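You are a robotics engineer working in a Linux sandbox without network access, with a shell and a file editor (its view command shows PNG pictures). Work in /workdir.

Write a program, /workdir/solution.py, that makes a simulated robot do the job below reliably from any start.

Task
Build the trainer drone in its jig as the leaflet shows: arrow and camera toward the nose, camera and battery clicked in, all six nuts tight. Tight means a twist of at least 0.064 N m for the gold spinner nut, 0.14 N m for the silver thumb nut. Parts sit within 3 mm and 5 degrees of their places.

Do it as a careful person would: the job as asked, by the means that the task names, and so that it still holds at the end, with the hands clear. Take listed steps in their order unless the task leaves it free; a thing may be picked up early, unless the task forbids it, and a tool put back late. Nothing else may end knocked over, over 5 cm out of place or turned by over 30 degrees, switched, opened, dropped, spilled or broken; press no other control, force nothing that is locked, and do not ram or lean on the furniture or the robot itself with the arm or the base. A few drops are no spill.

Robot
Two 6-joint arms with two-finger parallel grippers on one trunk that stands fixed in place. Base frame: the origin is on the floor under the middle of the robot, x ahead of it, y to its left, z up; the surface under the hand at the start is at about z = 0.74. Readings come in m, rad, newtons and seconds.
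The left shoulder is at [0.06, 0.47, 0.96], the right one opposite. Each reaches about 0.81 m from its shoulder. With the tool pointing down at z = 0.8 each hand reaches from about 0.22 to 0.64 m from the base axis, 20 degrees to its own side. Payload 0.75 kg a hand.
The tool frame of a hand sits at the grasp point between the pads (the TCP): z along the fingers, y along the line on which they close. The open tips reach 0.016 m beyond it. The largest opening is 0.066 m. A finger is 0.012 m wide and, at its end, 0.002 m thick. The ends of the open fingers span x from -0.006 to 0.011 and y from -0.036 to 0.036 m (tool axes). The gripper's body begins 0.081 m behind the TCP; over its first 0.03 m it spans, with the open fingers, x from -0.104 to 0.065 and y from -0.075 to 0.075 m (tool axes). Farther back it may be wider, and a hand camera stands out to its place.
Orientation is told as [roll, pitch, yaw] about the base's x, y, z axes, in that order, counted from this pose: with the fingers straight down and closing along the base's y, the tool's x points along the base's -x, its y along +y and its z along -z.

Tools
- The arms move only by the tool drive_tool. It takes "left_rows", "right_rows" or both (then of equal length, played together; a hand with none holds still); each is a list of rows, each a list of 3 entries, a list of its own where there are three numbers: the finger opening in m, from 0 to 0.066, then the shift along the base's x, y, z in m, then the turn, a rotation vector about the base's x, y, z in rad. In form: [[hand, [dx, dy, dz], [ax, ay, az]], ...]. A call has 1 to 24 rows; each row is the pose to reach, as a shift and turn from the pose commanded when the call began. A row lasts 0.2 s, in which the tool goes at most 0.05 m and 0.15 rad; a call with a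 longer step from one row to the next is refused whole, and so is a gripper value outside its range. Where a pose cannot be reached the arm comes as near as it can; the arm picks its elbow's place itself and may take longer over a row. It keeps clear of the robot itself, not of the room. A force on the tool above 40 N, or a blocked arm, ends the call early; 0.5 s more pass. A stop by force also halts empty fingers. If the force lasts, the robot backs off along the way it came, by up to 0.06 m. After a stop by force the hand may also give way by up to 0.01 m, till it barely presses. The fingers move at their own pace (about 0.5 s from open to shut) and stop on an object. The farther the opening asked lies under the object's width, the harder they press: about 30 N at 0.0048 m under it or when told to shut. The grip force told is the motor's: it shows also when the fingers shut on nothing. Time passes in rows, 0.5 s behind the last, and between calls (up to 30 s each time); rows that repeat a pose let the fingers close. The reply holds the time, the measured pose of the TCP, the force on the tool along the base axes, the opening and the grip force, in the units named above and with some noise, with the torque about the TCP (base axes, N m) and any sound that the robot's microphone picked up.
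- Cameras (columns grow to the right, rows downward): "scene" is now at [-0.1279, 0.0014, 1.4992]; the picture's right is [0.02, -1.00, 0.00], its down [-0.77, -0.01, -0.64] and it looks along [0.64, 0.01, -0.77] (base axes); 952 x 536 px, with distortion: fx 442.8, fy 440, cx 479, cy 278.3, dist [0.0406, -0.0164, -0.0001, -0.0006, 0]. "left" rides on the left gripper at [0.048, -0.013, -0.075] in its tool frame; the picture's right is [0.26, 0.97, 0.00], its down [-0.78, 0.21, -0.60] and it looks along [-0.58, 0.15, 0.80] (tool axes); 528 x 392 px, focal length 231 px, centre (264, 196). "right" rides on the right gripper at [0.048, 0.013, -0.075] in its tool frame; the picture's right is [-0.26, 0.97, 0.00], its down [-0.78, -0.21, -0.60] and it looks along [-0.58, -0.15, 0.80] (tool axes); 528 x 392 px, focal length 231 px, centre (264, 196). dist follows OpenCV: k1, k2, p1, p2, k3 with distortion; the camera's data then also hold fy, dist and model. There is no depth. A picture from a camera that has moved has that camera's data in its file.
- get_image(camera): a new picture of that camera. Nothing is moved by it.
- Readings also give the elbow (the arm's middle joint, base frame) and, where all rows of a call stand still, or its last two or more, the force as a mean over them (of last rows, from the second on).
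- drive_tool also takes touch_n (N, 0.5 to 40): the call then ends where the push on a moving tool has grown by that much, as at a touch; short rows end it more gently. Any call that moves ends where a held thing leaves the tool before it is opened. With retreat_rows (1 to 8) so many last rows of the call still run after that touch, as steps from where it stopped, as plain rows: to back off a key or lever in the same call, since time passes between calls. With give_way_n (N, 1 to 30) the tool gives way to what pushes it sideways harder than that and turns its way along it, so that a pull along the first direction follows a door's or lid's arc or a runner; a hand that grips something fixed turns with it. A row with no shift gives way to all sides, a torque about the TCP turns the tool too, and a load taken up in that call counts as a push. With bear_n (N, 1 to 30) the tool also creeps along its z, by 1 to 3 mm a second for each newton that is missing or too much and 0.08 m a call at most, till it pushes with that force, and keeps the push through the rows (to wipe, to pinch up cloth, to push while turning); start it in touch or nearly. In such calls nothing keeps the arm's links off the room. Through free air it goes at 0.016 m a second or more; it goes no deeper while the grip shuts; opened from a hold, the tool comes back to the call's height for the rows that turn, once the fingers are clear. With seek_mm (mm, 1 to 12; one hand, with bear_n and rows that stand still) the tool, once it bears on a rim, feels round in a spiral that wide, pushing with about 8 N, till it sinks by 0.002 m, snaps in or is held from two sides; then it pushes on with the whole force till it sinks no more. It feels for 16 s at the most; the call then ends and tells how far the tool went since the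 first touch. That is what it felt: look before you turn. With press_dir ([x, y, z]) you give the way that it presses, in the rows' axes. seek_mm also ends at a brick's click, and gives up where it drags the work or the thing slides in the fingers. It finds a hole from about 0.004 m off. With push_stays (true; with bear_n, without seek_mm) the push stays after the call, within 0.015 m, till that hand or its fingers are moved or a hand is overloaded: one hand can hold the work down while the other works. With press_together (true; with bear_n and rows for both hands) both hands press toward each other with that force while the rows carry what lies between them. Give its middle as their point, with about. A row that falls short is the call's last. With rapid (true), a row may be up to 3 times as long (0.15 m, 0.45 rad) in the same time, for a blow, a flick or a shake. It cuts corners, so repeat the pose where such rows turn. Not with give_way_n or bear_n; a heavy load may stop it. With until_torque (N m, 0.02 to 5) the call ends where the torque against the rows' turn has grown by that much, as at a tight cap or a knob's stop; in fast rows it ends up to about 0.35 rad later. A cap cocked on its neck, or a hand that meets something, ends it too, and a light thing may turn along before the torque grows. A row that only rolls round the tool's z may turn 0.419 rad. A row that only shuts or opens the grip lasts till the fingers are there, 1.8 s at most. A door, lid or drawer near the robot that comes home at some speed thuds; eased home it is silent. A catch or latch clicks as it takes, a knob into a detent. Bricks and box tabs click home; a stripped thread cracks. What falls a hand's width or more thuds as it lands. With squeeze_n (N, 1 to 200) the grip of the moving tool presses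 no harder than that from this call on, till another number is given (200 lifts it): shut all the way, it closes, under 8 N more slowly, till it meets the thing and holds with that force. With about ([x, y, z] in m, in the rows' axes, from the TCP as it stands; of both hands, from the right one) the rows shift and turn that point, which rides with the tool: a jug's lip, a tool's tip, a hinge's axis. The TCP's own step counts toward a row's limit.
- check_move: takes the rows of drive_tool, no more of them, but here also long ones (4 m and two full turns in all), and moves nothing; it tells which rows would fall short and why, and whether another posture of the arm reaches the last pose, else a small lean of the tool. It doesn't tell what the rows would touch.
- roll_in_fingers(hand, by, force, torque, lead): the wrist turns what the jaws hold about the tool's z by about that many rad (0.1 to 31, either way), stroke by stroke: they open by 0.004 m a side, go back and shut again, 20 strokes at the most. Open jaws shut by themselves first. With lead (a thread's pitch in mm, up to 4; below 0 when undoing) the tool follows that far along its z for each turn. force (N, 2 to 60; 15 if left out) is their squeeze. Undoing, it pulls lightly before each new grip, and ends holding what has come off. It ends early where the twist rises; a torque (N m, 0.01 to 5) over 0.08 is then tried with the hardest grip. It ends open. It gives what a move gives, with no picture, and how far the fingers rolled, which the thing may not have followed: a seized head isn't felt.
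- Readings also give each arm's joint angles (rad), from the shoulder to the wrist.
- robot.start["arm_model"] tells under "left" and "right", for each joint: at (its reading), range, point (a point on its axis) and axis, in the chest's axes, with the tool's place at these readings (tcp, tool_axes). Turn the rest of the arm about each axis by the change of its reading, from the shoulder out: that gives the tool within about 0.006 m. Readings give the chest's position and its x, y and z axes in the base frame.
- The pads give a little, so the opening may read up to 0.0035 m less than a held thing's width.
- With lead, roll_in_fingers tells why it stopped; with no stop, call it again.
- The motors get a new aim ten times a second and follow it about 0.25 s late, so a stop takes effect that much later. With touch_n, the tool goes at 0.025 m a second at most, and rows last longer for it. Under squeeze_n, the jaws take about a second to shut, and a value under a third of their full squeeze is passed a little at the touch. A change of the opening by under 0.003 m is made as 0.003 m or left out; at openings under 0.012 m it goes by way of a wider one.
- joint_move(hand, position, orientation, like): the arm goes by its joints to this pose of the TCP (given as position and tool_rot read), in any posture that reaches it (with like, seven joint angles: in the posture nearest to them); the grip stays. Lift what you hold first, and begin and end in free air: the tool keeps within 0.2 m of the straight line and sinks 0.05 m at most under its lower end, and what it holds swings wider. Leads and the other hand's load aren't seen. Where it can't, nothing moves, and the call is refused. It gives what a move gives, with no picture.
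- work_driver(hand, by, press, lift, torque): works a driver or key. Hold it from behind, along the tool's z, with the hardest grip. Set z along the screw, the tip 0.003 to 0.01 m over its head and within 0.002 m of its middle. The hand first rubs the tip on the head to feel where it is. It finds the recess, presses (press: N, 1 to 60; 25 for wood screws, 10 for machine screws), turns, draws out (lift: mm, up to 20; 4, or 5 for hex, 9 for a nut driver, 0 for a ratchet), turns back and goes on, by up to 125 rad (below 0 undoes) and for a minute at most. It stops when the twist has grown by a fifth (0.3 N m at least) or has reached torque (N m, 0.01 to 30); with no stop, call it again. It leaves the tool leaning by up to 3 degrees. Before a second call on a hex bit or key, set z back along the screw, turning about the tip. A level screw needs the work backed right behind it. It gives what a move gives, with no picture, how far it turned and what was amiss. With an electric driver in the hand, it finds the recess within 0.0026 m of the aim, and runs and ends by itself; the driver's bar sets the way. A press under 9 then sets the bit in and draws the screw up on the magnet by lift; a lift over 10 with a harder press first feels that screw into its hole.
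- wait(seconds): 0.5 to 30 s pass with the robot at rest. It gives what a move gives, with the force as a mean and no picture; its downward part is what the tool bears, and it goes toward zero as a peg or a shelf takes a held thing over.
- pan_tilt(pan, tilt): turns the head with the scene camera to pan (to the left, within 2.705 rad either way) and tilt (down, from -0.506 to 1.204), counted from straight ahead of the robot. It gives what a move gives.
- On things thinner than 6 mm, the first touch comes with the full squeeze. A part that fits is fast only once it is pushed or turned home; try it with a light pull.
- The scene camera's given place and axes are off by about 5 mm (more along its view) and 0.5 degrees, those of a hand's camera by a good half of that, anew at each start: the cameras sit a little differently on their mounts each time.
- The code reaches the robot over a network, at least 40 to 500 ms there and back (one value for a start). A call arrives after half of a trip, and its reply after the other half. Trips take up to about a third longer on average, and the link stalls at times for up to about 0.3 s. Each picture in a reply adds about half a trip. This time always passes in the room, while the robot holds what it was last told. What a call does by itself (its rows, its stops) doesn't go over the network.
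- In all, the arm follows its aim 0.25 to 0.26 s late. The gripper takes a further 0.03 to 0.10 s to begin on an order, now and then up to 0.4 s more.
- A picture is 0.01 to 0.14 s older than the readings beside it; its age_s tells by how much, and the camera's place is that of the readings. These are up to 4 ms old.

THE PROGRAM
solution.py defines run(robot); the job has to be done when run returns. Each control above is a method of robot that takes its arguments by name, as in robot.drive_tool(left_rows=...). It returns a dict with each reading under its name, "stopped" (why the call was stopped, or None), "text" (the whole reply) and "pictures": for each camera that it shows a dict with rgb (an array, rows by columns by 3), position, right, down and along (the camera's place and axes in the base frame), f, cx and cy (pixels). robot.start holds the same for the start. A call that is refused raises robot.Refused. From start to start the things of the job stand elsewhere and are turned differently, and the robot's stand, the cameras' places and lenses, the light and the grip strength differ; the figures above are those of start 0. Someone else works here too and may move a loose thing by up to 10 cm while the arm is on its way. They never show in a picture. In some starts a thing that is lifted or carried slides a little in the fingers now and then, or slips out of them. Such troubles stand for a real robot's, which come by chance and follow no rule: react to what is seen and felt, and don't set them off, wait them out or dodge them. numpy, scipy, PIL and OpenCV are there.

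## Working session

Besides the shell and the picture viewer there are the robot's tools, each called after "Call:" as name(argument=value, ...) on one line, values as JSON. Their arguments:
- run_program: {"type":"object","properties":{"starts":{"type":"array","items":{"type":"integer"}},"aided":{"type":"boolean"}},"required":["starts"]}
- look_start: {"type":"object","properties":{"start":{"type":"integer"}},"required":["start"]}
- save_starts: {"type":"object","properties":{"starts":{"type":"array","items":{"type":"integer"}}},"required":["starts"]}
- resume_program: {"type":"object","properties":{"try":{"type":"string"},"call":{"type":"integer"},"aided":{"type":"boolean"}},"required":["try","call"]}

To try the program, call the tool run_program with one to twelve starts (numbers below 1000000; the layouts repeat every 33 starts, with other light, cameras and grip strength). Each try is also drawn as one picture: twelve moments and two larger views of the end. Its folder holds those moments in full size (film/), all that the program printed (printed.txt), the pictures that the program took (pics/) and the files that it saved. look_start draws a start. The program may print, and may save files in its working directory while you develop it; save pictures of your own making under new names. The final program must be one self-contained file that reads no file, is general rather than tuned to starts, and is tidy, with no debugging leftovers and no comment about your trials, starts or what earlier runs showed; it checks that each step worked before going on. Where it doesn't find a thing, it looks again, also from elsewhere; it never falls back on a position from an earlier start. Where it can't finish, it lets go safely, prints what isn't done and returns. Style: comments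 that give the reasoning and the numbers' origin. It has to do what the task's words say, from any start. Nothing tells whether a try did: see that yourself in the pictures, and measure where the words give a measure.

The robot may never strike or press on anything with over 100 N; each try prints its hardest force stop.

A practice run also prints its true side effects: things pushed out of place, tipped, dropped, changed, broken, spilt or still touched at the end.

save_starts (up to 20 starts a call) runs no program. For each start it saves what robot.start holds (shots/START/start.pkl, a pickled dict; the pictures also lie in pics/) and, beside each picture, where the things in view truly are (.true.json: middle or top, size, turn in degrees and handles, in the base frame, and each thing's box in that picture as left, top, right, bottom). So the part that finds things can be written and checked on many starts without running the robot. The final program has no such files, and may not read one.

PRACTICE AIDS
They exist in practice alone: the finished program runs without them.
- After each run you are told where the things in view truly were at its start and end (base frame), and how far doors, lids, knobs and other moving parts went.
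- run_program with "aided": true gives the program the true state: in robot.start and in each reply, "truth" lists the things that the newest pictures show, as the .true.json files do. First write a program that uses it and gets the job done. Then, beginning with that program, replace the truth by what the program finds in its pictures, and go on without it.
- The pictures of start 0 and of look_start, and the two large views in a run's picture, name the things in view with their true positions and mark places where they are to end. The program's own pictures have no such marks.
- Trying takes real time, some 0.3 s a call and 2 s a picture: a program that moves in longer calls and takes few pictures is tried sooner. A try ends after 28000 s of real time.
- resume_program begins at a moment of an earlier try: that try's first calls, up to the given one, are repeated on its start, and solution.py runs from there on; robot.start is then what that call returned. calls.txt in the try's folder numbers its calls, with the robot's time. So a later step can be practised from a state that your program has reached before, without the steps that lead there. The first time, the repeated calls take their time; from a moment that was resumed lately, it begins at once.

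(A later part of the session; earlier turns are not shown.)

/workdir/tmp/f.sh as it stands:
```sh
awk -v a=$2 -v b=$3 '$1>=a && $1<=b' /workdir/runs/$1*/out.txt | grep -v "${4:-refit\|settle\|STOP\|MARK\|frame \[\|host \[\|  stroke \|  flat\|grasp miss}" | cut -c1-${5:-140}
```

View /workdir/tmp/m.png

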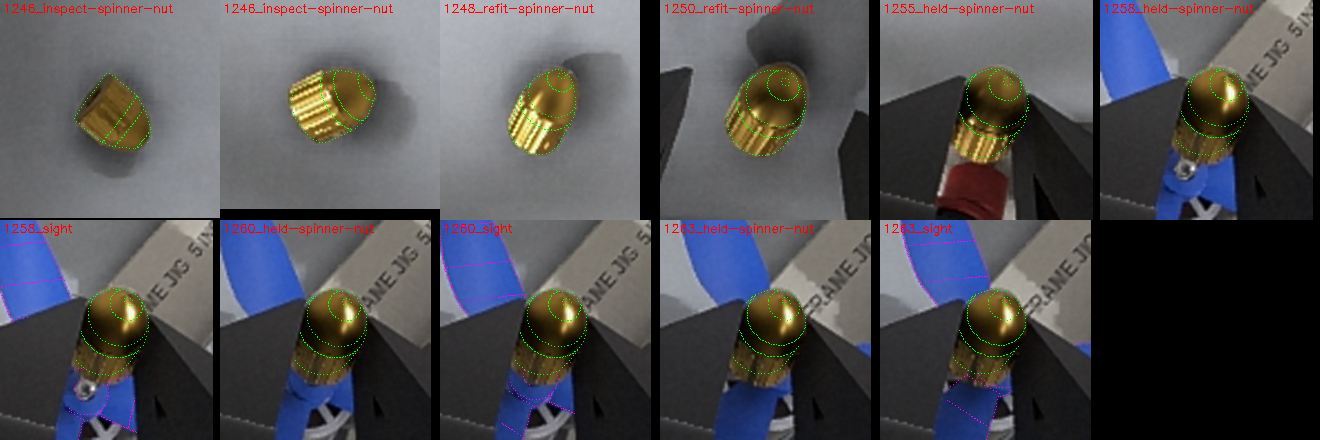

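```bash
cd /workdir; grep -h "inspect spinner" runs/04[6-9]*/out.txt runs/051*/out.txt | awk '{for(i=1;i<=NF;i++) if($i=="tilt") print int($(i+1)/3)*3}' | sort -n | uniq -c | tr '\n' ';'; echo; bash tmp/f.sh 051_start147 105 265 'settle\|refit\|in view\|slid' 200 | head -100
```

```text
     80 0;     26 3;     34 6;     32 9;      6 12;
 105 survey 30 missing ['rack']
 105 missing []
 105 MARK step clock 192 cpu 53 wall 333 step 0
 112 inspect bottom plate [-1.0 -0.1 -0.5 | 0.2 -1.4 -0.8] 0.69 foot 7.22 tilt 2.64 at [ 0.534 -0.128  0.777]
 112    flat 0.70 foot 8.99
 112 move bottom plate right 1.20 True [506.3 52.1 764.0 | 0.0 0.0 -0.2] hold [-52.   0.  36.] lean 35.62
 118 grasp miss [0.9 -0.5 -0.3 | 0.0 0.3 0.2]
 119 closed 3.50 of 4.80 [0.8 -0.4 -0.2 | 0.1 0.3 0.0]
 121 in hand [-0.7 0.1 -0.3 | 0.2 -0.5 0.1] 0.74 3.50
 121 MARK held clock 259 cpu 60 wall 380 step 0
 124 in hand [-2.2 -0.1 2.0 | 0.4 -0.9 -0.2] 0.74 3.50
 124 frame [-0.6 -0.5 -1.1 | -0.1 0.3 0.2] 0.64 1073.28
 124 host [-0.0 -0.0 -0.0 | 0.0 0.0 0.0] 0.64 1059.52
 126 in hand [-1.4 0.4 0.6 | 0.2 -1.4 -0.7] 0.58 3.50
 126 frame [-0.6 -0.5 -1.2 | -0.2 0.2 0.2] 0.63 1021.50
 126 host [0.0 -0.0 0.0 | -0.0 0.0 0.0] 0.63 1037.29
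 127 peck [0. 0.] [0. 0. 0.] [-0.7  0.3 -0.4 -0.7  0.8 -0.1] inf
 128 in hand [-0.1 0.0 0.0 | 0.1 0.0 0.1] 0.72 3.50
 128 frame [-0.8 -0.4 -1.0 | 0.0 0.0 0.2] 0.60 1385.19
 128 host [-0.0 0.0 -0.0 | -0.0 0.0 -0.0] 0.60 1384.29
 128 seen 0 [-0.7  0.1 -0.3 -0.7  0.5 -0.9]
 128 MARK engaged clock 278 cpu 61 wall 391 step 0
 128 down [-0.7 0.3 -0.7 | 0.0 0.3 0.1]
 135 PLACED bottom plate [-0.1 0.9 -0.1 | -0.1 -0.0 -0.2] 0.70 free [-0.1 0.9 -0.3 | -0.7 -0.1 -0.2] 0.70
 135 MARK step clock 294 cpu 62 wall 398 step 1
 141 inspect grey motor arm [0.6 1.7 0.6 | -0.1 -0.1 -0.0] 0.66 foot 0.80 tilt 0.68 at [ 0.39  -0.314  0.761]
 141    flat 0.67 foot 0.85
 141 move grey motor arm right 2.15 False [370.0 -74.6 740.0 | 0.0 0.0 90.0] hold [62.   0.   6.5] lean 0.09
 146 grasp miss [0.5 -0.6 0.3 | 0.0 0.1 -0.2]
 147 closed 13.30 of 13.90 [0.9 -0.6 0.5 | -0.1 0.3 -0.1]
 149 in hand [-1.1 0.0 0.4 | 0.1 0.1 -0.3] 0.58 13.30
 149 MARK held clock 326 cpu 68 wall 433 step 1
 153 in hand [-0.0 -0.1 0.2 | -0.2 0.0 0.2] 0.62 13.30
 154 set down [0.9 0.2 -0.8 | -0.1 -0.2 -0.3]
 163 inspect grey motor arm [2.5 -0.9 -0.1 | -0.7 -0.5 -0.2] 0.73 foot -0.11 tilt 0.87 at [0.371 0.002 0.761]
 163    flat 0.74 foot -0.09
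 163 move grey motor arm left 1.67 True [506.1 53.0 766.4 | -0.1 -0.0 44.5] hold [123.5   0.   15. ] lean 18.06
 167 grasp miss [-0.5 0.7 0.3 | -0.1 -0.1 -0.3]
 168 closed 26.50 of 27.00 [-0.2 0.0 1.1 | -0.1 0.3 -0.2]
 170 in hand [0.2 -0.3 -0.3 | 0.1 -0.2 -0.2] 0.70 26.50
 170 MARK held clock 382 cpu 73 wall 466 step 1
 174 in hand [0.2 -0.2 -0.4 | 0.2 -0.2 -0.2] 0.69 26.50
 174 frame [0.2 -0.5 0.5 | 0.3 -0.2 0.3] 0.65 2395.03
 174 host [-0.4 -0.5 -0.2 | 0.1 0.1 0.2] 0.71 1046.61
 176 in hand [0.2 -0.2 -0.5 | 0.2 -0.2 -0.2] 0.69 26.50
 176 frame [0.2 -0.4 0.3 | 0.2 -0.2 0.3] 0.62 2281.54
 176 host [-0.4 -0.5 -0.2 | 0.1 0.1 0.2] 0.71 834.57
 177 peck [0. 0.] [0. 0. 0.] [ 2.1 -1.8  1.9  2.  -1.7  1.8] inf
 178 in hand [0.1 -0.5 -0.7 | -0.3 1.0 1.1] 0.64 26.50
 178 frame [0.7 -0.9 0.3 | 0.5 -0.1 0.5] 0.64 2112.85
 178 host [-0.3 -0.3 -0.2 | 0.0 0.0 -0.0] 0.72 661.60
 178 seen 0 [-0.1 -0.5  6.2 -0.  -0.6  5.6]
 179 peck [0.   0.75] [0.  0.8 0. ] [ 2.9 -2.1  2.9  2.8 -2.   2.9] inf
 180 peck [-0.75  0.25] [-0.8  0.2  0. ] [ 0.7 -0.6  1.7  0.7 -0.5  1.7] inf
 181 in hand [-0.4 -0.1 0.3 | -0.7 1.2 1.3] 0.59 26.50
 181 frame [0.4 -1.7 0.1 | 0.8 -0.1 0.2] 0.59 1871.34
 181 host [-0.1 -0.2 -0.1 | 0.0 0.0 0.0] 0.73 704.91
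 181 seen 2 [-1.7  1.4  6.2 -1.3  1.1  5.6]
 182 peck [1.  0.5] [1.  0.5 0. ] [ 2.1 -1.9  3.   2.1 -1.9  3. ] inf
 183 in hand [-0.5 -0.2 0.4 | -0.1 1.7 1.1] 0.57 26.90
 183 frame [0.4 -1.9 0.1 | 0.7 -0.1 0.2] 0.60 1777.74
 183 host [-0.0 -0.1 -0.1 | -0.0 -0.0 0.0] 0.72 654.91
 183 seen 3 [ 0.  -0.1  6.1  0.3 -0.4  5.7]
 184 peck [-0.75 -1.25] [-0.8 -1.2  0. ] [ 0.7 -3.7  3.4  0.7 -3.7  3.4] inf
 185 peck [0.5 1.5] [0.5 1.5 0. ] [2.7 0.4 2.1 2.8 0.4 2.1] inf
 186 in hand [-0.3 -0.1 -0.4 | -0.2 2.3 1.1] 0.53 26.90
 186 frame [0.5 -1.8 0.1 | 0.1 -0.2 0.3] 0.60 1873.93
 186 host [-0.0 -0.0 -0.0 | -0.0 -0.0 -0.1] 0.71 551.42
 186 seen 5 [-0.1  2.5  5.1  0.4  2.   4.8]
 187 STOP drive_tool stopped in row 8 (left hand): the force on the tool passed its limit at 40 N (the readings are from after the stop); the commanded pose is now the measured one
 187 TROUBLE the left hand was stopped: stopped in row 8 (left hand): the force on the tool passed its limit at 40 N (the readings are from after the stop); the commanded pose is now the measured one 
 187 MARK trouble clock 419 cpu 74 wall 486 step 1
 189 STOP drive_tool stopped in row 6 (left hand): the force on the tool passed its limit at 40 N (the readings are from after the stop); the commanded pose is now the measured one
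 189 TROUBLE the left hand was stopped: stopped in row 6 (left hand): the force on the tool passed its limit at 40 N (the readings are from after the stop); the commanded pose is now the measured one 
 189 MARK trouble clock 423 cpu 74 wall 491 step 1
 195 in hand [-0.9 0.5 -0.5 | -0.5 -0.8 -0.9] 0.26 26.50
 196 set down [-3.2 -3.6 4.2 | -0.7 0.6 -0.1]
 203 inspect grey motor arm [-5.0 -20.7 0.5 | -0.3 0.6 5.4] 0.74 foot -1.06 tilt 0.69 at [0.364 0.235 0.76 ]
 203    flat 0.74 foot -0.78
 203 move grey motor arm left 2.36 True [506.1 53.0 766.4 | -0.1 -0.0 44.5] hold [123.5   0.   15. ] lean 18.08
 208 grasp miss [0.2 -0.1 0.4 | 0.2 -0.4 -0.2]
 209 closed 26.50 of 27.00 [2.8 0.3 0.9 | 0.0 0.2 -0.3]
 211 in hand [1.7 -0.2 -0.1 | 0.1 -0.0 -0.1] 0.69 26.50
 211 MARK held clock 479 cpu 81 wall 538 step 1
 214 in hand [1.9 -0.3 -0.3 | 0.1 0.4 -0.0] 0.69 26.50
 214 frame [0.4 0.0 -0.2 | -0.3 -0.3 0.1] 0.46 1952.60
 214 host [-0.0 0.4 -0.0 | 0.0 0.0 0.3] 0.17 693.87
 216 in hand [1.7 -0.2 0.1 | -0.1 0.2 -0.1] 0.66 26.50
 216 frame [0.2 -0.0 -0.1 | -0.2 -0.4 0.2] 0.43 1970.23
 216 host [-0.1 0.3 -0.0 | 0.0 0.0 0.2] 0.14 701.23
 217 peck [0. 0.] [0. 0. 0.] [ 3.3 -3.1  5.   3.2 -3.   5. ] inf
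 218 peck [0. 0.] [0. 0. 0.] [ 2.2 -2.7  5.2  2.1 -2.6  5.1] inf
 219 peck [-0.25  0.25] [-0.2  0.2  0. ] [ 1.1 -1.6  5.1  1.  -1.5  5. ] inf
 220 peck [0.5  0.75] [0.5 0.8 0. ] [ 2.8 -2.   4.7  2.7 -2.   4.7] inf
 221 in hand [1.0 -0.4 0.3 | 0.1 -0.1 1.4] 0.61 26.90
 221 frame [0.6 -0.1 -0.2 | -0.3 -0.3 0.2] 0.44 1977.26
 221 host [-0.2 0.1 0.0 | 0.0 0.0 -0.1] 0.13 705.98
 221 seen 3 [0.6 0.9 3.3 0.8 0.7 3.5]
 222 peck [-1.  -0.5] [-1.  -0.5  0. ] [ 1.2 -2.5  3.5  1.2 -2.5  3.5] inf
 223 peck [-1.    0.75] [-1.   0.8  0. ] [ 1.  -1.4  3.2  1.  -1.3  3.2] inf
```

```bash
cd /workdir; cat dev/fitter.py
```

```text
from work import *
#--


class Search:
    """Where a hole may yet be, given that the pictures place it to a millimetre and that it was not under past tries."""

    def __init__(self):
        steps = np.arange(-16, 17) * 0.25 * MM
        self.places = np.stack(np.meshgrid(steps, steps), -1)
        self.odds = (1 + (norm(self.places) / (1.5 * MM)) ** 2) ** -2.5
        self.strays = []

    def aim(self):
        # The hand lands within about 0.7 mm of its aim, once the way that it has strayed so far is allowed for.
        best = np.r_[self.places.reshape(-1, 2)[cv2.GaussianBlur(self.odds, (0, 0), 3).argmax()], 0]
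        return best - np.sum(self.strays, 0) / (len(self.strays) + 2)

    def rule_out(self, start, end):
        """A blocked tip slides from about where it started to where it ends, and the hole was not on that way."""
        for place, share in ((start, 0.55), ((start + end) / 2, 0.45), (end, 0.55)):
            self.odds = self.odds * (1 - share * np.exp(-(norm(self.places - place[:2]) / MM) ** 4))


class Fitter(Worker):
    """Fits a part that is in the hand into the drone."""

    def host(self, kind, seat):
        if kind.host:
            return next(part for part in self.things if part.kind is kind.host)
        return min((part for part in self.built if part.kind in ARMS), key=lambda part: norm(part.middle - seat[:3, 3]))

    def propeller_on(self, arm):
        return next((part for part in self.built if part.kind in PROPS and self.host(part.kind, part.T) is arm), None)

    def seat_on_host(self, kind, seat):
        """A seat of the leaflet, moved along with the part that locates it."""
        host = self.host(kind, seat)
        drawn = [T for other, place in seats_in(self.jig) if other is host.kind for T in alike(other, place)] or [self.jig]
        return host.T @ inv(min(drawn, key=lambda T: abs(T - host.T).sum())) @ seat

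    def sway_of(self, part):
        """The way in which a part on a motor moves when the arm swivels on its pins, which have a few degrees of play."""
        return unit(np.cross(UP, (part.T - self.jig)[:3, 3])) * (part.kind.host is None)

    def unseat(self, part):
        self.built.remove(part)
        self.last_carried = Part(part.kind, part.T)
        self.loose.append(self.last_carried)

    def joined(self, parts):
        """Several parts as one shape in the jig's frame."""
        return Shape([solid for part in parts for solid in moved(part.kind.shape.solids, inv(self.jig) @ part.T)])

    def frame(self, but=None):
        """The jig and what is built in it, without the propellers, which spin, and their nuts."""
        return self.joined(part for part in self.fixtures[:1] + self.built if part is not but and part.kind.host or part.kind is JIG)

    def locate_frame(self, shots, site, error):
        """How the frame appears shifted round a site from the hand's present posture."""
        T, match, length = fit(shots, self.frame(), error @ self.jig, [], [1.5 * MM, 1.5 * MM, MM] + [0.003] * 3, (5, 3, 2), 400,
                               prior=self.jig, pivot=apply(inv(self.jig), site))
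        log('frame', show(pose((T @ inv(self.jig))[:3, :3], apply(T @ inv(self.jig), site) - site)), match, length)  #D
        return T @ inv(self.jig)

    def locate(self, shot, host, site, error):
        """The same for one part of the frame, which has some play in it, or for a propeller, which may have spun."""
        error = self.locate_frame([shot], site, error)
        others = [(part.kind.shape, error @ part.T) for part in self.fixtures[:1] + self.built if part is not host]
        if host.kind in PROPS:
            H, match, length = max((fit([shot], host.kind.shape, error @ host.T @ pose(rot_z(yaw)), others,
                                        [2.5 * MM, 2.5 * MM, 0.2 * MM, 0.002, 0.002, 0.1], (8, 5, 3, 2), 200)
                                    for yaw in np.radians(np.arange(-60, 60, 10))), key=lambda found: found[1])
            log('hub', show(inv(error @ host.T) @ H), match, length)  #D
            note('sight', shot, [(shot.hand.load.kind.shape, shot.tool @ shot.hand.load.T), (host.kind.shape, H)], others + [(shot.fingers, shot.tool)])  #D
            return shifted(error, (H - error @ host.T)[:3, 3] * (match > 0.4))
        sd = [0.4 * MM, 0.4 * MM, 0.1 * MM, 0.001, 0.001, 0.008 if host.kind in ARMS else 0.004]
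        H, match, length = fit([shot], host.kind.shape, error @ host.T, others, sd, (3, 2), pivot=host.kind.mates.mean(0))
        log('host', show(inv(error @ host.T) @ H), match, length)  #D
        load = shot.hand.load  #D
        note('sight', shot, ([(load.kind.shape, shot.tool @ load.T)] if load else []) + [(host.kind.shape, H)], others + [(shot.fingers, shot.tool)])  #D
        return H @ inv(host.T)

    def sight(self, hand, host, error):
        """Looks at the load and at the part that takes it."""
        shot, load = hand.look(), hand.load
        self.weigh_up(hand, shot)
        # What lies behind the load changes its match by less than a third.
        if load.match < max(0.3, 0.6 * hand.best_match):
            raise Trouble(f'the {load.kind.name} has turned in the fingers')
        shot.covered = shot.covered | cv2.dilate(shot.mask([(load.kind.shape, shot.tool @ load.T)]), np.ones((5, 5), np.uint8))
        return self.locate(shot, host, apply(shot.tool @ load.T, load.kind.marks.mean(0)), error)

    def engage(self, hand, seat):
        """Pecks with the load until it goes onto its pins or between its walls. Returns the seat as the hand sees it.

        Each peck is aimed some 9 mm past the first touch, so that the soft arm presses with a few newtons if blocked.
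        """
        load, search, error, level = hand.load, Search(), np.eye(4), -np.inf
        kind, host, axis = load.kind, self.host(load.kind, seat), load.T[:3, 2]
        if kind is SPINNER:
            # The motor is hidden by then, but the blades point to its shaft.
            host = self.propeller_on(host)

        def tool(height, aside=0):
            return shifted(error @ seat, height * UP + aside) @ inv(load.T)

        def offset():
            return apply(hand.T @ load.T, kind.mates) - apply(error @ seat, kind.mates)

        def peck(aside, depth, quick=False):
            """Goes over a spot and down on it. Returns where the way down began, which is measured unless it is quick."""
            above, near, below = (tool(height, aside) for height in (
                kind.entry + 0.007, kind.entry + 0.004, max(kind.entry - depth, -0.003)))
            if quick:
                start = aside
                hand.follow(np.vstack([hand.line(near, 0.04), hand.line(below, 0.03, near)]), free=False)
            else:
                # The joints' slack is first taken up downward, in a move of its own.
                hand.follow(np.vstack([hand.line(above, 0.04), hand.line(near, 0.03, above)]), free=False)
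                start = offset().mean(0)
                search.strays.append((start - aside) * (1, 1, 0))
                hand.go(below, 0.03, free=False)
            log('peck', aside[:2] * 1e3, (start * 1e3).round(1), offset().ravel().round(4) * 1e3, (apply(hand.T, PAD)[2] - level) * 1e3)  #D
            return start

        def low(by=0.0):
            return offset()[:, 2].max() < kind.inside or apply(hand.T, PAD)[2] < level - by

        self.travel(hand, tool(kind.entry + 0.015))
        error = self.sight(hand, host, error)
        self.easiest(hand, [(seat, 0)])
        hand.go(tool(kind.entry + 0.004), 0.05)
        error = self.sight(hand, host, error)
        if not kind.fold:
            # A nut sinks by only a few millimetres, and once it is on, lifting it lifts the drone. So the height of the
            # stud's end is first felt with the nut's rim, sideways of the direction in which the soft arm slides.
            peck(4.2 * MM * unit(np.cross(UP, seat[:3, 3] - SHOULDER[hand.side])), 0.005)
            level = apply(hand.T, PAD)[2] - 0.6 * kind.entry
            error = self.sight(hand, host, error)
            log('probed', offset().ravel().round(4) * 1e3)  #D
            if low() and norm(offset()[0, :2]) < 1.7 * MM:
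                return error @ seat
        for attempt in range(32):
            # All but the nuts have enough play to go in within a few quick pecks, as a rule.
            start = peck(search.aim(), 0.009, quick=kind.fold and attempt < 6)
            if kind in CLICKING and (low() or hand.clicked or attempt == 3):
                # What is held right over its socket can bear the 8 N with which the robot feels round for it.
                if not (low() or hand.clicked):
                    hand.bear(8, seek_mm=4)
                    log('felt', offset().ravel().round(4) * 1e3)  #D
                return error @ seat
            if low() or attempt % 4 == 3:
                error = self.sight(hand, host, error)
                log('seen', attempt, offset().ravel().round(4) * 1e3)  #D
                # A nut also gets that low by sliding off the side of its stud, and is then 7 mm or more aside.
                # One that is only just so low may yet be perched on the stud's edge, 3 mm aside.
                if low() and (kind.fold or norm(offset()[0, :2]) < (4 if low(MM) else 2.5) * MM):
                    return error @ seat
                if kind in PROPS and norm(load.T[:3, 2] - axis) > 0.17:
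                    raise Trouble(f'the {kind.name} has tipped in the fingers')
            search.rule_out(start, offset().mean(0))
        raise Trouble(f'the {kind.name} does not go in')

    def click_in(self, hand, seat):
        """Presses the load ever harder until it clicks. After that it is fast, and lifting it would lift the drone."""
        for _ in range(3):
            try:
                self.engage(hand, seat)
            except Trouble:
                if not hand.clicked:
                    raise
            for newtons in (12, 16, 20, 24, 26):
                if not hand.clicked:
                    hand.bear(newtons)
            hand.bear(1)
            if hand.clicked:
                return
            self.lift(hand)
        raise Trouble(f'the {hand.load.kind.name} does not click in')

    def insert(self, hand, seat):
        """Takes the load home and lets it go."""
        load, hand.clicked = hand.load, False
        kind = load.kind
        seat = self.easiest(hand, [(T, 0.2 * gap(T, seat)[1]) for T in alike(kind, seat)])
        if kind in CLICKING:
            self.click_in(hand, seat)
        else:
            seen = self.engage(hand, seat)
            mark(self, 'engaged')  #D
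            if kind in PROPS:
                hand.go(shifted(hand.T, (seen - hand.T @ load.T)[2, 3] * UP), 0.04, free=False)
            elif kind.entry > 0.006 and kind.fold:
                hand.go(shifted(seen, -0.003 * UP) @ inv(load.T), 0.04, free=False)
            log('down', show(inv(seen) @ hand.T @ load.T))  #D
        self.let_go(hand)
        return Part(kind, seat)

    def pictures_of(self, hand, point, distance, shape):
        """Two pictures of a point of the drone, their cameras placed so that they agree on a shape in the jig's frame."""
        shots = self.overlook(hand, point, distance)
        for shot in shots:
            T = fit([shot], shape, self.jig, [], [2 * MM] * 3 + [0.005] * 3, (5, 3, 2), 400, pivot=apply(inv(self.jig), point))[0]
            shot.T = self.jig @ inv(T) @ shot.T
        return shots

    def measure(self, hand, part):
        """Looks at a built part from two sides. Returns its best fit in its seat, its best fit at all, and the pictures."""
        kind, seat, frame = part.kind, part.T, self.frame(part)
        shots, others = self.pictures_of(hand, part.middle, max(0.15, 2.2 * kind.shape.radius), frame), [(frame, self.jig)]
        starts, play = [seat], 0.7 * MM
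        if kind in PROPS:
            spun = (fit(shots, kind.shape, seat @ pose(rot_z(yaw)), others, [2 * MM, 2 * MM, MM, 0.01, 0.01, 0.2], (8, 4), 100)
                    for yaw in np.radians(np.arange(0, 120, 8)))
            seat = pose(rot_z(yaw_of(max(spun, key=lambda found: found[1])[0])), seat[:3, 3])
        if kind in ARMS:
            starts = [turned(seat, rot_z(yaw), apply(seat, kind.mates.mean(0))) for yaw in (0, 0.03, -0.03)]
        elif kind in PROPS:
            starts, play = [shifted(seat, aside * MM * self.sway_of(part)) for aside in (0, 3.5, -3.5)], 1.5 * MM
        seated = max((fit(shots, kind.shape, T, others, [play, play, 0.1 * MM, 0.001, 0.001, 0.03], (4, 3, 2), pivot=kind.mates.mean(0))
                      for T in starts), key=lambda found: found[1])
        free = max((fit(shots, kind.shape, shifted(seated[0], lift * UP), others, [3 * MM] * 3 + [0.06] * 3, (8, 5, 3, 2))
                    for lift in np.linspace(0, kind.entry, 3)), key=lambda found: found[1])
        log('PLACED', kind.name, show(inv(seat) @ seated[0]), seated[1], 'free', show(inv(seat) @ free[0]), free[1])  #D
        for shot in shots: note('check ' + kind.name, shot, [(kind.shape, seated[0]), (kind.shape, free[0])], others)  #D
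        return Part(kind, *seated[:2]), Part(kind, *free[:2]), shots

    def check(self, hand, part):
        """Makes sure that a part sits in its place; if not, it counts as loose again."""
        kind = part.kind
        seated, free, shots = self.measure(hand, part)
        if max(seated.match, free.match) < 0.3:
            self.lose(part)
        off = norm(apply(free.T, kind.mates) - apply(seated.T, kind.mates)).max()
        askew = free.match > seated.match + 0.03 and off > 2.5 * MM
        if askew or kind is BOARD and gap(arrow_way(seated, shots), seated.T)[1] > 1:
            part.T = free.T
            self.unseat(part)
            raise Trouble(f'the {kind.name} does not sit right')
        part.T = seated.T
        if not kind.host:
            self.swivel(self.host(kind, part.T), part.T[:3, 3])

    def find_nut(self, shots, nut, guess, others, rise):
        """The pose of a nut on its stud, which may be higher or lower than a guess by rise.

        A motor sways by up to 8 mm, and the gold nut on it shows better by its colour than by its edges.
        """
        gold, sway = nut.kind is SPINNER, self.sway_of(nut)
        sd = np.r_[0.8 * MM + 1.5 * MM * abs(sway[:2]), rise, 0.003, 0.003, 0.001]
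        starts = [0 * UP, rise * UP, -rise * UP] + [aside * MM * sway for aside in (3, -3, 6.5, -6.5) if gold]
        found = max((Part(nut.kind, *fit(shots, nut.kind.shape, shifted(guess, start), others, sd, (5, 3, 2))[:2]) for start in starts),
                    key=lambda seen: seen.match + gold * seen.painted(shots))
        for shot in shots: note('nut', shot, [found.body], others)  #D
        log('   match', found.match, found.painted(shots))  #D
        # A bare stud passes for a thumb nut with a match of up to 0.3, and a nut on it has 0.45 or more.
        if found.painted(shots) < 0.2 if gold else found.match < 0.34:
            self.lose(nut)
        return found.T

    def view_nut(self, nut):
        """Measures a nut on its stud from above."""
        frame = self.frame(nut)
        shots = self.pictures_of(self.nearest(nut.middle), nut.middle, 0.15, frame)
        nut.T = self.find_nut(shots, nut, nut.T, [(frame, self.jig)], 1.5 * MM)

    def swivel(self, arm, point):
        """Notes that a motor arm has turned on its pins so that its shaft stands under a point."""
        pins = apply(arm.T, arm.kind.mates.mean(0))
        arm.T = turned(arm.T, rot_z(math.atan2(*(point - pins)[1::-1]) - yaw_of(arm.T)), pins)
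        propeller = self.propeller_on(arm)
        if propeller:
            propeller.T = pose(propeller.T[:3, :3], apply(arm.T, np.array([MOTOR_X, 0, MOTOR]) * MM))
```

```bash
cd /workdir; python tmp/rp.py 051_start147 left 176-196 | cut -c1-200; python tmp/nv.py 051_start147 4 0.62 176-217; cat dev/hand.py
```

```text
177 drive_tool {} | [0.5888, 0.1431, 0.7929] [-6.8, 4.5, 7.4] 0.0265 []
179 drive_tool {} | [0.5901, 0.1418, 0.7939] [-9.3, 5.3, 6.9] 0.0265 []
180 drive_tool {} | [0.5886, 0.1426, 0.7932] [6.6, -2.0, 8.9] 0.0265 []
182 drive_tool {} | [0.5902, 0.1398, 0.795] [-18.0, 11.2, 9.0] 0.0269 []
184 drive_tool {} | [0.589, 0.1369, 0.7957] [-12.9, 8.9, 9.5] 0.0269 []
185 drive_tool {} | [0.5912, 0.1408, 0.7946] [-6.2, 3.9, 8.6] 0.0269 []
187 drive_tool {} | [0.575, 0.1551, 0.7944] [25.8, -15.3, -1.3] 0.0265 ['stopped in row 8 (left hand): the force on the tool passed its limit at 40 N (the readings are from after the stop); the comman
188 drive_tool {} | [0.576, 0.1533, 0.8006] [-8.9, 5.9, -0.8] 0.0265 []
189 drive_tool {} | [0.5649, 0.1683, 0.8265] [-22.6, 15.4, 0.1] 0.0269 ['stopped in row 6 (left hand): the force on the tool passed its limit at 40 N (the readings are from after the stop); the comman
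190 drive_tool {} | [0.5652, 0.1679, 0.826] [-21.7, 14.4, -0.2] 0.0269 []
191 drive_tool {} | [0.556, 0.1717, 0.869] [24.1, -15.6, -1.2] 0.0269 []
192 drive_tool {} | [0.4799, 0.2057, 0.8413] [14.8, -9.6, -5.1] 0.0265 []
193 drive_tool {} | [0.3443, 0.2845, 0.7901] [3.1, -1.3, 5.0] 0.0265 []
194 drive_tool {} | [0.344, 0.2845, 0.7893] [1.7, -0.9, 5.3] 0.0265 []
196 drive_tool {} | [0.3485, 0.284, 0.7685] [0.6, -1.7, 17.9] 0.0265 []
20
from find import *
#--
# The point of the pads that is set on a hold: 3 mm up from the fingertips, in the middle of their width.
PAD = np.array([3.0, 0, 13.0]) * MM


class Trouble(Exception):
    """Something did not go as it should; the step is to be looked at afresh."""


class Stopped(Trouble):
    """The robot ended a move early: by force, by torque, or because the load left the fingers."""


class Missing(Trouble):
    """A search of the whole bench has not turned up a part."""


def reachable(q):
    return np.all((q > LOWEST) & (q < HIGHEST), -1)


def heard(reply, *sounds):
    return any(sound in line for line in reply.get('text', '').splitlines() if line.startswith('heard') for sound in sounds)


def between(A, B, share):
    return pose(rot(share * turn_of(B[:3, :3] @ A[:3, :3].T)) @ A[:3, :3], A[:3, 3] + share * (B[:3, 3] - A[:3, 3]))


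def gap(A, B):
    """How far apart two poses are: in m, and in rad."""
    return norm(A[:3, 3] - B[:3, 3]), norm(turn_of(A[:3, :3] @ B[:3, :3].T))


class Hand:
    """One arm, steered by where its tool truly is: the joints' readings plus their calibrated offsets."""

    def __init__(self, robot, side):
        self.robot, self.side, self.clicked = robot, side, False
        self.calibrate(np.zeros(15))
        self.take(robot.start)
        self.opening = WIDEST
        self.lose_aim()
        self.told_mount = self.mount = inv(self.reading) @ camera_pose(robot.start['pictures'][side])
        self.white = self.load = self.expected = self.held_width = self.best_match = None

    def calibrate(self, errors):
        """errors: the joints' offsets, a shift of the shoulder, and a shift and a turn of the tool on its wrist."""
        self.errors, self.offsets = errors, errors[:6]
        self.base, self.tip = pose(None, errors[6:9]), pose(rot(errors[12:]), errors[9:12])

    def tool_at(self, q):
        return self.base @ forward(self.side, q) @ self.tip

    def joints_for(self, T):
        return inverse(self.side, inv(self.base) @ T @ inv(self.tip))

    def take(self, reply):
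        side = self.side
        turn = Rotation.from_euler('xyz', reply[side + '_tool_rot']).as_matrix()
        self.reading = pose(turn @ DOWN, reply[side + '_position'])
        self.width, self.reply = reply[side + '_width'], reply
        self.clicked = self.clicked or heard(reply, 'snap', 'click')

    @property
    def q(self):
        return inverse(self.side, self.reading) + self.offsets

    @property
    def T(self):
        return self.tool_at(self.q)

    def lag(self, q, way):
        """How far each joint comes to rest from its aim, after moving up (way 1), down (-1) or not at all (0).

        Sag and friction were measured in free air; the shoulder's both grow with the reach.
        """
        reach = norm(forward(self.side, q)[:2, 3] - SHOULDER[self.side][:2])
        sag = np.array([0, 7 + 40 * reach, 5, -1, 0.5, 0]) / 1000
        friction = np.array([2.5, 11 + 18 * reach, 5, 2, 4.5, 2.2]) / 1000
        return sag - way * friction

    def send(self, steps, **options):
        """Plays a list of steps, each an aim for the joints or an opening."""
        todo, last = [], self.aim
        for step in steps:
            T = last
            if np.isscalar(step):
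                self.opening = float(np.clip(step, 0, WIDEST))
            else:
                T = forward(self.side, np.clip(step - self.offsets, *STOPS))
            shift, turn = gap(T, last)
            # A row may take 0.05 m and 0.15 rad.
            count = int(max(shift / 0.049, turn / 0.148)) + 1
            todo += [(self.opening, between(last, T, (k + 1) / count)) for k in range(count)]
            last = T
        for first in range(0, len(todo), 24):
            chunk = todo[first:first + 24]
            rows = [[opening, (T[:3, 3] - self.aim[:3, 3]).tolist(), turn_of(T[:3, :3] @ self.aim[:3, :3].T).tolist()]
                    for opening, T in chunk]
            self.take(self.robot.drive_tool(**{self.side + '_rows': rows}, **options))
            self.opening, self.aim = chunk[-1]
            if self.reply['stopped']:
                self.lose_aim()
                raise Stopped(f'the {self.side} hand was stopped: {self.reply["stopped"]}')

    def lose_aim(self):
        """At the start and after a stop, the pose last commanded is known only to lie within the joints' slack."""
        self.aim, self.doubt = forward(self.side, self.idle(self.q) - self.offsets), 20.0

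    def learn_aim(self, q):
        """Corrects the belief in the commanded pose by where a free move to q has ended.

        doubt is the belief's variance in units of a move's own scatter, which is about 1 mm.
        """
        meant = forward(self.side, q - self.offsets)
        self.doubt = max(self.doubt + 0.05, gap(meant, self.reading)[0] / (2 * MM) - 1.5)
        gain = self.doubt / (self.doubt + 1)
        near = between(meant, self.reading, gain)
        self.aim = pose(near[:3, :3] @ meant[:3, :3].T @ self.aim[:3, :3], self.aim[:3, 3] + near[:3, 3] - meant[:3, 3])
        self.doubt *= 1 - gain

    def jump(self, q):
        """A joint move, which works from any posture and sets the commanded pose outright."""
        aim = self.idle(q) - self.offsets
        T = forward(self.side, aim)
        self.take(self.robot.joint_move(hand=self.side, position=T[:3, 3].tolist(), like=np.insert(aim, 2, 0).tolist(),
                                        orientation=Rotation.from_matrix(T[:3, :3] @ DOWN).as_euler('xyz').tolist()))
        self.aim, self.doubt = T, 2.0

    def leads(self, path):
        """Aims that take the joints along a path, each leading by the joint's lag. The first takes up the slack."""
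        moves, way, aims = np.ptp(path, axis=0) > 0.0008, np.zeros(6), []
        for q, step in zip(path, np.gradient(path, axis=0)):
            way = np.where(moves & (abs(step) > 1e-5), np.sign(step), way)
            aims.append(q - self.lag(q, way if aims else 0.8 * way))
        return aims

    def idle(self, q):
        """The aim that leaves the joints at q in the middle of their slack."""
        return q - self.lag(q, np.zeros(6))

    def follow(self, path, free=True):
        """Takes the joints along a path and waits two rows for them to arrive. free: it is to end touching nothing."""
        aims = self.leads(np.vstack([self.q, path]))
        self.send([*aims, aims[-1], aims[-1]])
        if free:
            self.learn_aim(path[-1])

    def line(self, goal, speed=0.1, start=None):
        """Joint angles along the straight way to a pose, row by row, slowing toward the end."""
        start = self.T if start is None else start
        shift, turn = gap(goal, start)
        rows = int(1.5 * max(shift, 0.2 * turn) / (0.2 * speed)) + 1
        shares = np.sin(np.arange(1, rows + 1) / rows * math.pi / 2)
        return self.joints_for(np.array([between(start, goal, s) for s in shares]))

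    def go(self, goal, speed=0.1, free=True):
        self.follow(self.line(goal, speed), free)

    def swing(self, q, start=None):
        """Joint angles along the way to q that turns all joints evenly."""
        start = self.q if start is None else start
        rows = int(np.max(abs(q - start) / (0.06, 0.06, 0.09, 0.12, 0.12, 0.125))) + 2
        return start + (q - start) * (np.arange(1, rows + 1) / rows)[:, None]

    def settle(self, goal):
        """Nudges the pads, twice at the most, to within a millimetre of a goal. Returns how far off they still are."""
        for _ in range(2):
            miss = apply(self.T, PAD) - apply(goal, PAD)
            log('  settle', miss * 1e3)  #D
            if max(norm(miss[:2]), abs(miss[2])) < MM:
                break
            self.go(goal, 0.03)
        return norm(apply(self.T, PAD) - apply(goal, PAD))

    def bear(self, newtons, **seek):
        """Presses straight down with a force for some three seconds, or while feeling round for a hole."""
        # Sinking into a hole and clicking home are told as stops, and the joints' friction can pass for 40 N.
        with contextlib.suppress(Stopped):
            self.send([self.opening] * (2 if seek else 12), bear_n=newtons, press_dir=[0, 0, -1], **seek)
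        log('bear', newtons, self.T[:3, 3] * 1e3, np.array(self.reply[self.side + '_wrist_force']))  #D
        self.lose_aim()

    def grips(self, width):
        """Whether the shut fingers have a thing of about that width between them. The pads give by up to 3.5 mm."""
        return min(width - 3.7 * MM, 0.7 * width) < self.width < width + 6 * MM

    def look(self):
        reply = self.robot.get_image(camera=self.side)
        self.clicked = self.clicked or heard(reply, 'snap', 'click')
        return Shot(self, reply['pictures'][self.side])

    def viewpoint(self, target, distance, R, uv=(264, 80)):
        """The tool's pose, turned by R, from which its camera shows a point at a pixel and a distance."""
        ray = unit(np.array([(uv[0] - 264) / 231, (uv[1] - 196) / 231, 1]))
        return pose(R, target - R @ apply(self.mount, ray * distance))


def table_colour(view):
    """The bare table fills most of the bench in any picture; the brighter half of it is out of the shadows."""
    grid = np.stack([*np.meshgrid(np.arange(0.28, 0.72, 0.01), np.arange(-0.5, 0.5, 0.01)), np.full((100, 44), TABLE)], -1)
    uv = view.pixels(grid)
    colours = view.colours(uv)[view.shows(uv)]
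    light = colours.mean(1)
    return np.median(colours[light >= np.median(light)], 0) if len(light) > 100 else None


class Shot(View):
    """A hand camera's picture, with the fingers in it marked as covered."""

    def __init__(self, hand, picture):
        super().__init__(picture, 1.0)
        self.hand, self.width = hand, hand.width
        self.joints = inverse(hand.side, self.T @ inv(hand.told_mount))
        self.fingers = Shape(finger_solids(hand.width))
        self.place()
        self.table = table_colour(self)
        if hand.white is not None:
            self.white = hand.white

    def place(self):
        """Works out the camera's pose by the hand's present calibration."""
        self.tool = self.hand.tool_at(self.joints + self.hand.offsets)
        self.T = self.tool @ self.hand.mount
        self.covered = cv2.dilate(self.mask([(self.fingers, self.tool)]), np.ones((5, 5), np.uint8))

    def bare(self, T=None):
        """The same picture with nothing marked as covered, for things that lie in front of the fingers."""
        view = copy.copy(self)
        view.covered, view.T = np.zeros_like(self.covered), self.T if T is None else T
        return view
```

View /workdir/tmp/m.png

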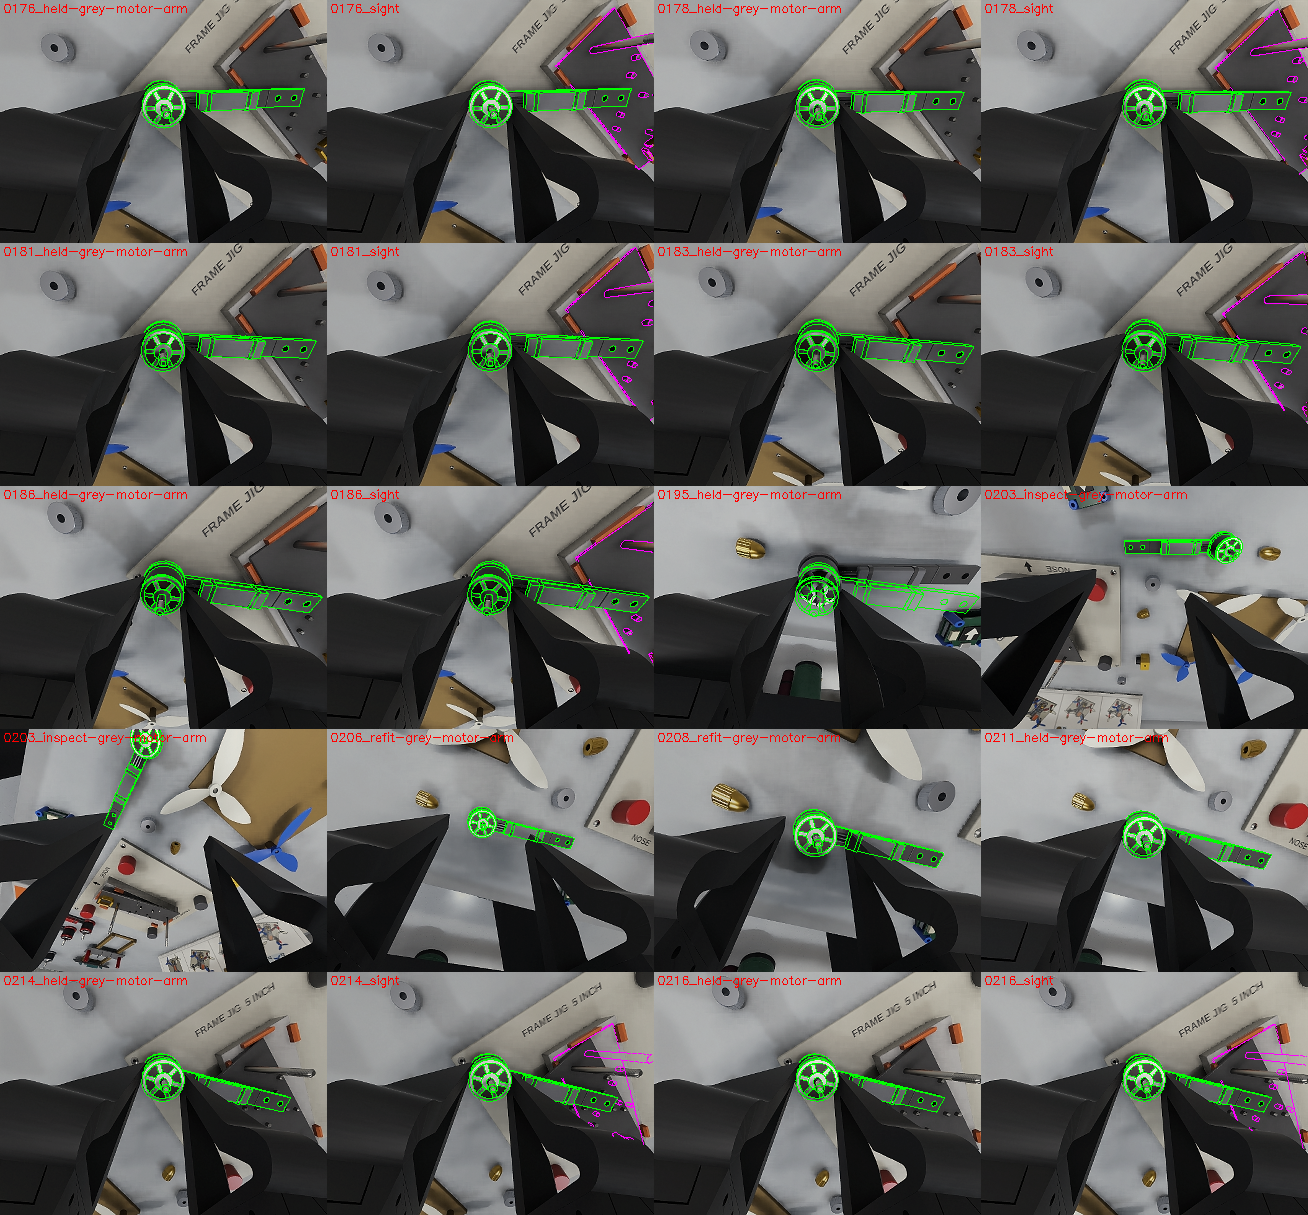

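```bash
cd /workdir; bash tmp/f.sh 051_start152 0 520 'settle\|refit\|in view\|slid\|in hand\|frame\|host\|peck' 230 | head -50; grep -i "grey" runs/051_start152/truth.txt | cut -c1-200 | head -8; ls runs/051_start152/ runs/051_start152/film | head -40
```

```text
 107 survey 30 missing ['grey motor arm']
 172 survey 30 missing ['grey motor arm']
 237 survey 30 missing ['grey motor arm']
 237 missing ['grey motor arm']
 237 MARK step clock 426 cpu 271 wall 995 step 0
 244 inspect bottom plate [0.1 0.1 -2.0 | 0.3 0.4 0.0] 0.70 foot -1.25 tilt 5.30 at [ 0.64  -0.196  0.771]
 244    flat 0.67 foot 3.52
 244 move bottom plate right 0.51 True [503.6 -107.2 764.0 | 0.0 0.0 -0.3] hold [52.  0. 36.] lean 23.73
 249 grasp miss [-0.8 -0.1 -0.4 | 0.5 0.2 0.1]
 250 closed 3.50 of 4.80 [-1.1 -0.2 0.4 | 0.4 0.2 0.0]
 252 MARK held clock 489 cpu 278 wall 1018 step 0
 259 seen 0 [ 0.4  0.9  0.   0.4  1.2 -1. ]
 259 MARK engaged clock 506 cpu 279 wall 1025 step 0
 259 down [0.4 1.0 -0.6 | -0.0 0.4 0.1]
 266 PLACED bottom plate [-0.3 0.0 -0.1 | -0.1 -0.0 0.3] 0.72 free [-0.4 0.0 -0.1 | -0.4 -0.2 0.3] 0.72
 266 MARK step clock 521 cpu 279 wall 1030 step 1
 272 inspect grey motor arm [0.0 -0.3 -3.6 | -0.0 -0.6 0.2] 0.72 foot -2.29 tilt 0.30 at [ 0.432 -0.476  0.758]
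 272    flat 0.72 foot -2.22
 272 move grey motor arm right 2.01 True [503.3 -107.2 766.4 | -0.1 -0.0 45.0] hold [84.   0.   6.5] lean 23.95
 276 grasp miss [0.2 -0.6 0.5 | 0.0 0.1 -0.0]
 277 closed 13.30 of 13.90 [0.6 -0.2 0.2 | -0.0 0.2 0.1]
 279 MARK held clock 548 cpu 284 wall 1043 step 1
 286 seen 0 [ 1.1  0.3 -0.4  1.1  0.3 -0.4]
 286 MARK engaged clock 562 cpu 284 wall 1049 step 1
 286 down [1.0 -0.7 -0.5 | 0.2 -0.3 0.3]
 292 PLACED grey motor arm [0.5 0.6 0.1 | -0.0 -0.0 -0.1] 0.68 free [0.5 0.7 0.4 | -0.1 0.1 -0.2] 0.68
 292 MARK step clock 573 cpu 285 wall 1053 step 2
 361 sighted []
 361 survey 30 missing ['grey motor arm']
 431 inspect grey motor arm [35.0 -3.2 -46.3 | -9.1 -21.3 -0.2] 0.30 foot 3.09 tilt 2.00 at [ 0.585 -0.05   0.757]
 431    flat 0.25 foot 1.48
 431 sighted [(array([ 0.6  , -0.076,  0.751]), True)]
 431 sighted []
 431 survey 30 missing ['grey motor arm']
 498 sighted []
 498 survey 30 missing ['grey motor arm']
 498 search grey motor arm 1 -> 1 []
 498 TROUBLE the grey motor arm is nowhere to be seen 
 498 MARK trouble clock 965 cpu 599 wall 1675 step 2
1 bottom plate [0.642, -0.187, 0.773] z[0.74, 0.806] y144.0 t5; red motor arm [0.46, -0.26, 0.76] z[0.74, 0.781] y-2.0 t0; red motor arm [0.391, -0.326, 0.76] z[0.74, 0.781] y11.0 t0; grey motor arm [
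2 bottom plate [0.642, -0.187, 0.773] z[0.74, 0.806] y144.0 t5; red motor arm [0.46, -0.26, 0.76] z[0.74, 0.781] y-2.0 t0; red motor arm [0.391, -0.326, 0.76] z[0.74, 0.781] y11.0 t0; grey motor arm [
3 bottom plate [0.642, -0.187, 0.773] z[0.74, 0.806] y144.0 t5; red motor arm [0.46, -0.26, 0.76] z[0.74, 0.781] y-2.0 t0; red motor arm [0.391, -0.326, 0.76] z[0.74, 0.781] y11.0 t0; grey motor arm [
4 bottom plate [0.642, -0.187, 0.773] z[0.74, 0.806] y144.0 t5; red motor arm [0.46, -0.26, 0.76] z[0.74, 0.781] y-2.0 t0; red motor arm [0.391, -0.326, 0.76] z[0.74, 0.781] y11.0 t0; grey motor arm [
5 bottom plate [0.642, -0.187, 0.773] z[0.74, 0.806] y144.0 t5; red motor arm [0.46, -0.26, 0.76] z[0.74, 0.781] y-2.0 t0; red motor arm [0.391, -0.326, 0.76] z[0.74, 0.781] y11.0 t0; grey motor arm [
6 bottom plate [0.642, -0.187, 0.773] z[0.74, 0.806] y144.0 t5; red motor arm [0.46, -0.26, 0.76] z[0.74, 0.781] y-2.0 t0; red motor arm [0.391, -0.326, 0.76] z[0.74, 0.781] y11.0 t0; grey motor arm [
7 bottom plate [0.642, -0.187, 0.773] z[0.74, 0.806] y144.0 t5; red motor arm [0.46, -0.26, 0.76] z[0.74, 0.781] y-2.0 t0; red motor arm [0.391, -0.326, 0.76] z[0.74, 0.781] y11.0 t0; grey motor arm [
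8 bottom plate [0.642, -0.187, 0.773] z[0.74, 0.806] y144.0 t5; red motor arm [0.46, -0.26, 0.76] z[0.74, 0.781] y-2.0 t0; red motor arm [0.391, -0.326, 0.76] z[0.74, 0.781] y11.0 t0; grey motor arm [
runs/051_start152/:
calls.txt
film
film.png
marks
notes
out.txt
pics
printed.txt
replies.txt
solution.py
truth.txt

runs/051_start152/film:
00_0s.png
01_77s.png
02_137s.png
03_303s.png
04_570s.png
05_794s.png
06_1016s.png
07_1273s.png
08_1622s.png
09_1941s.png
10_2061s.png
11_2231s.png
```

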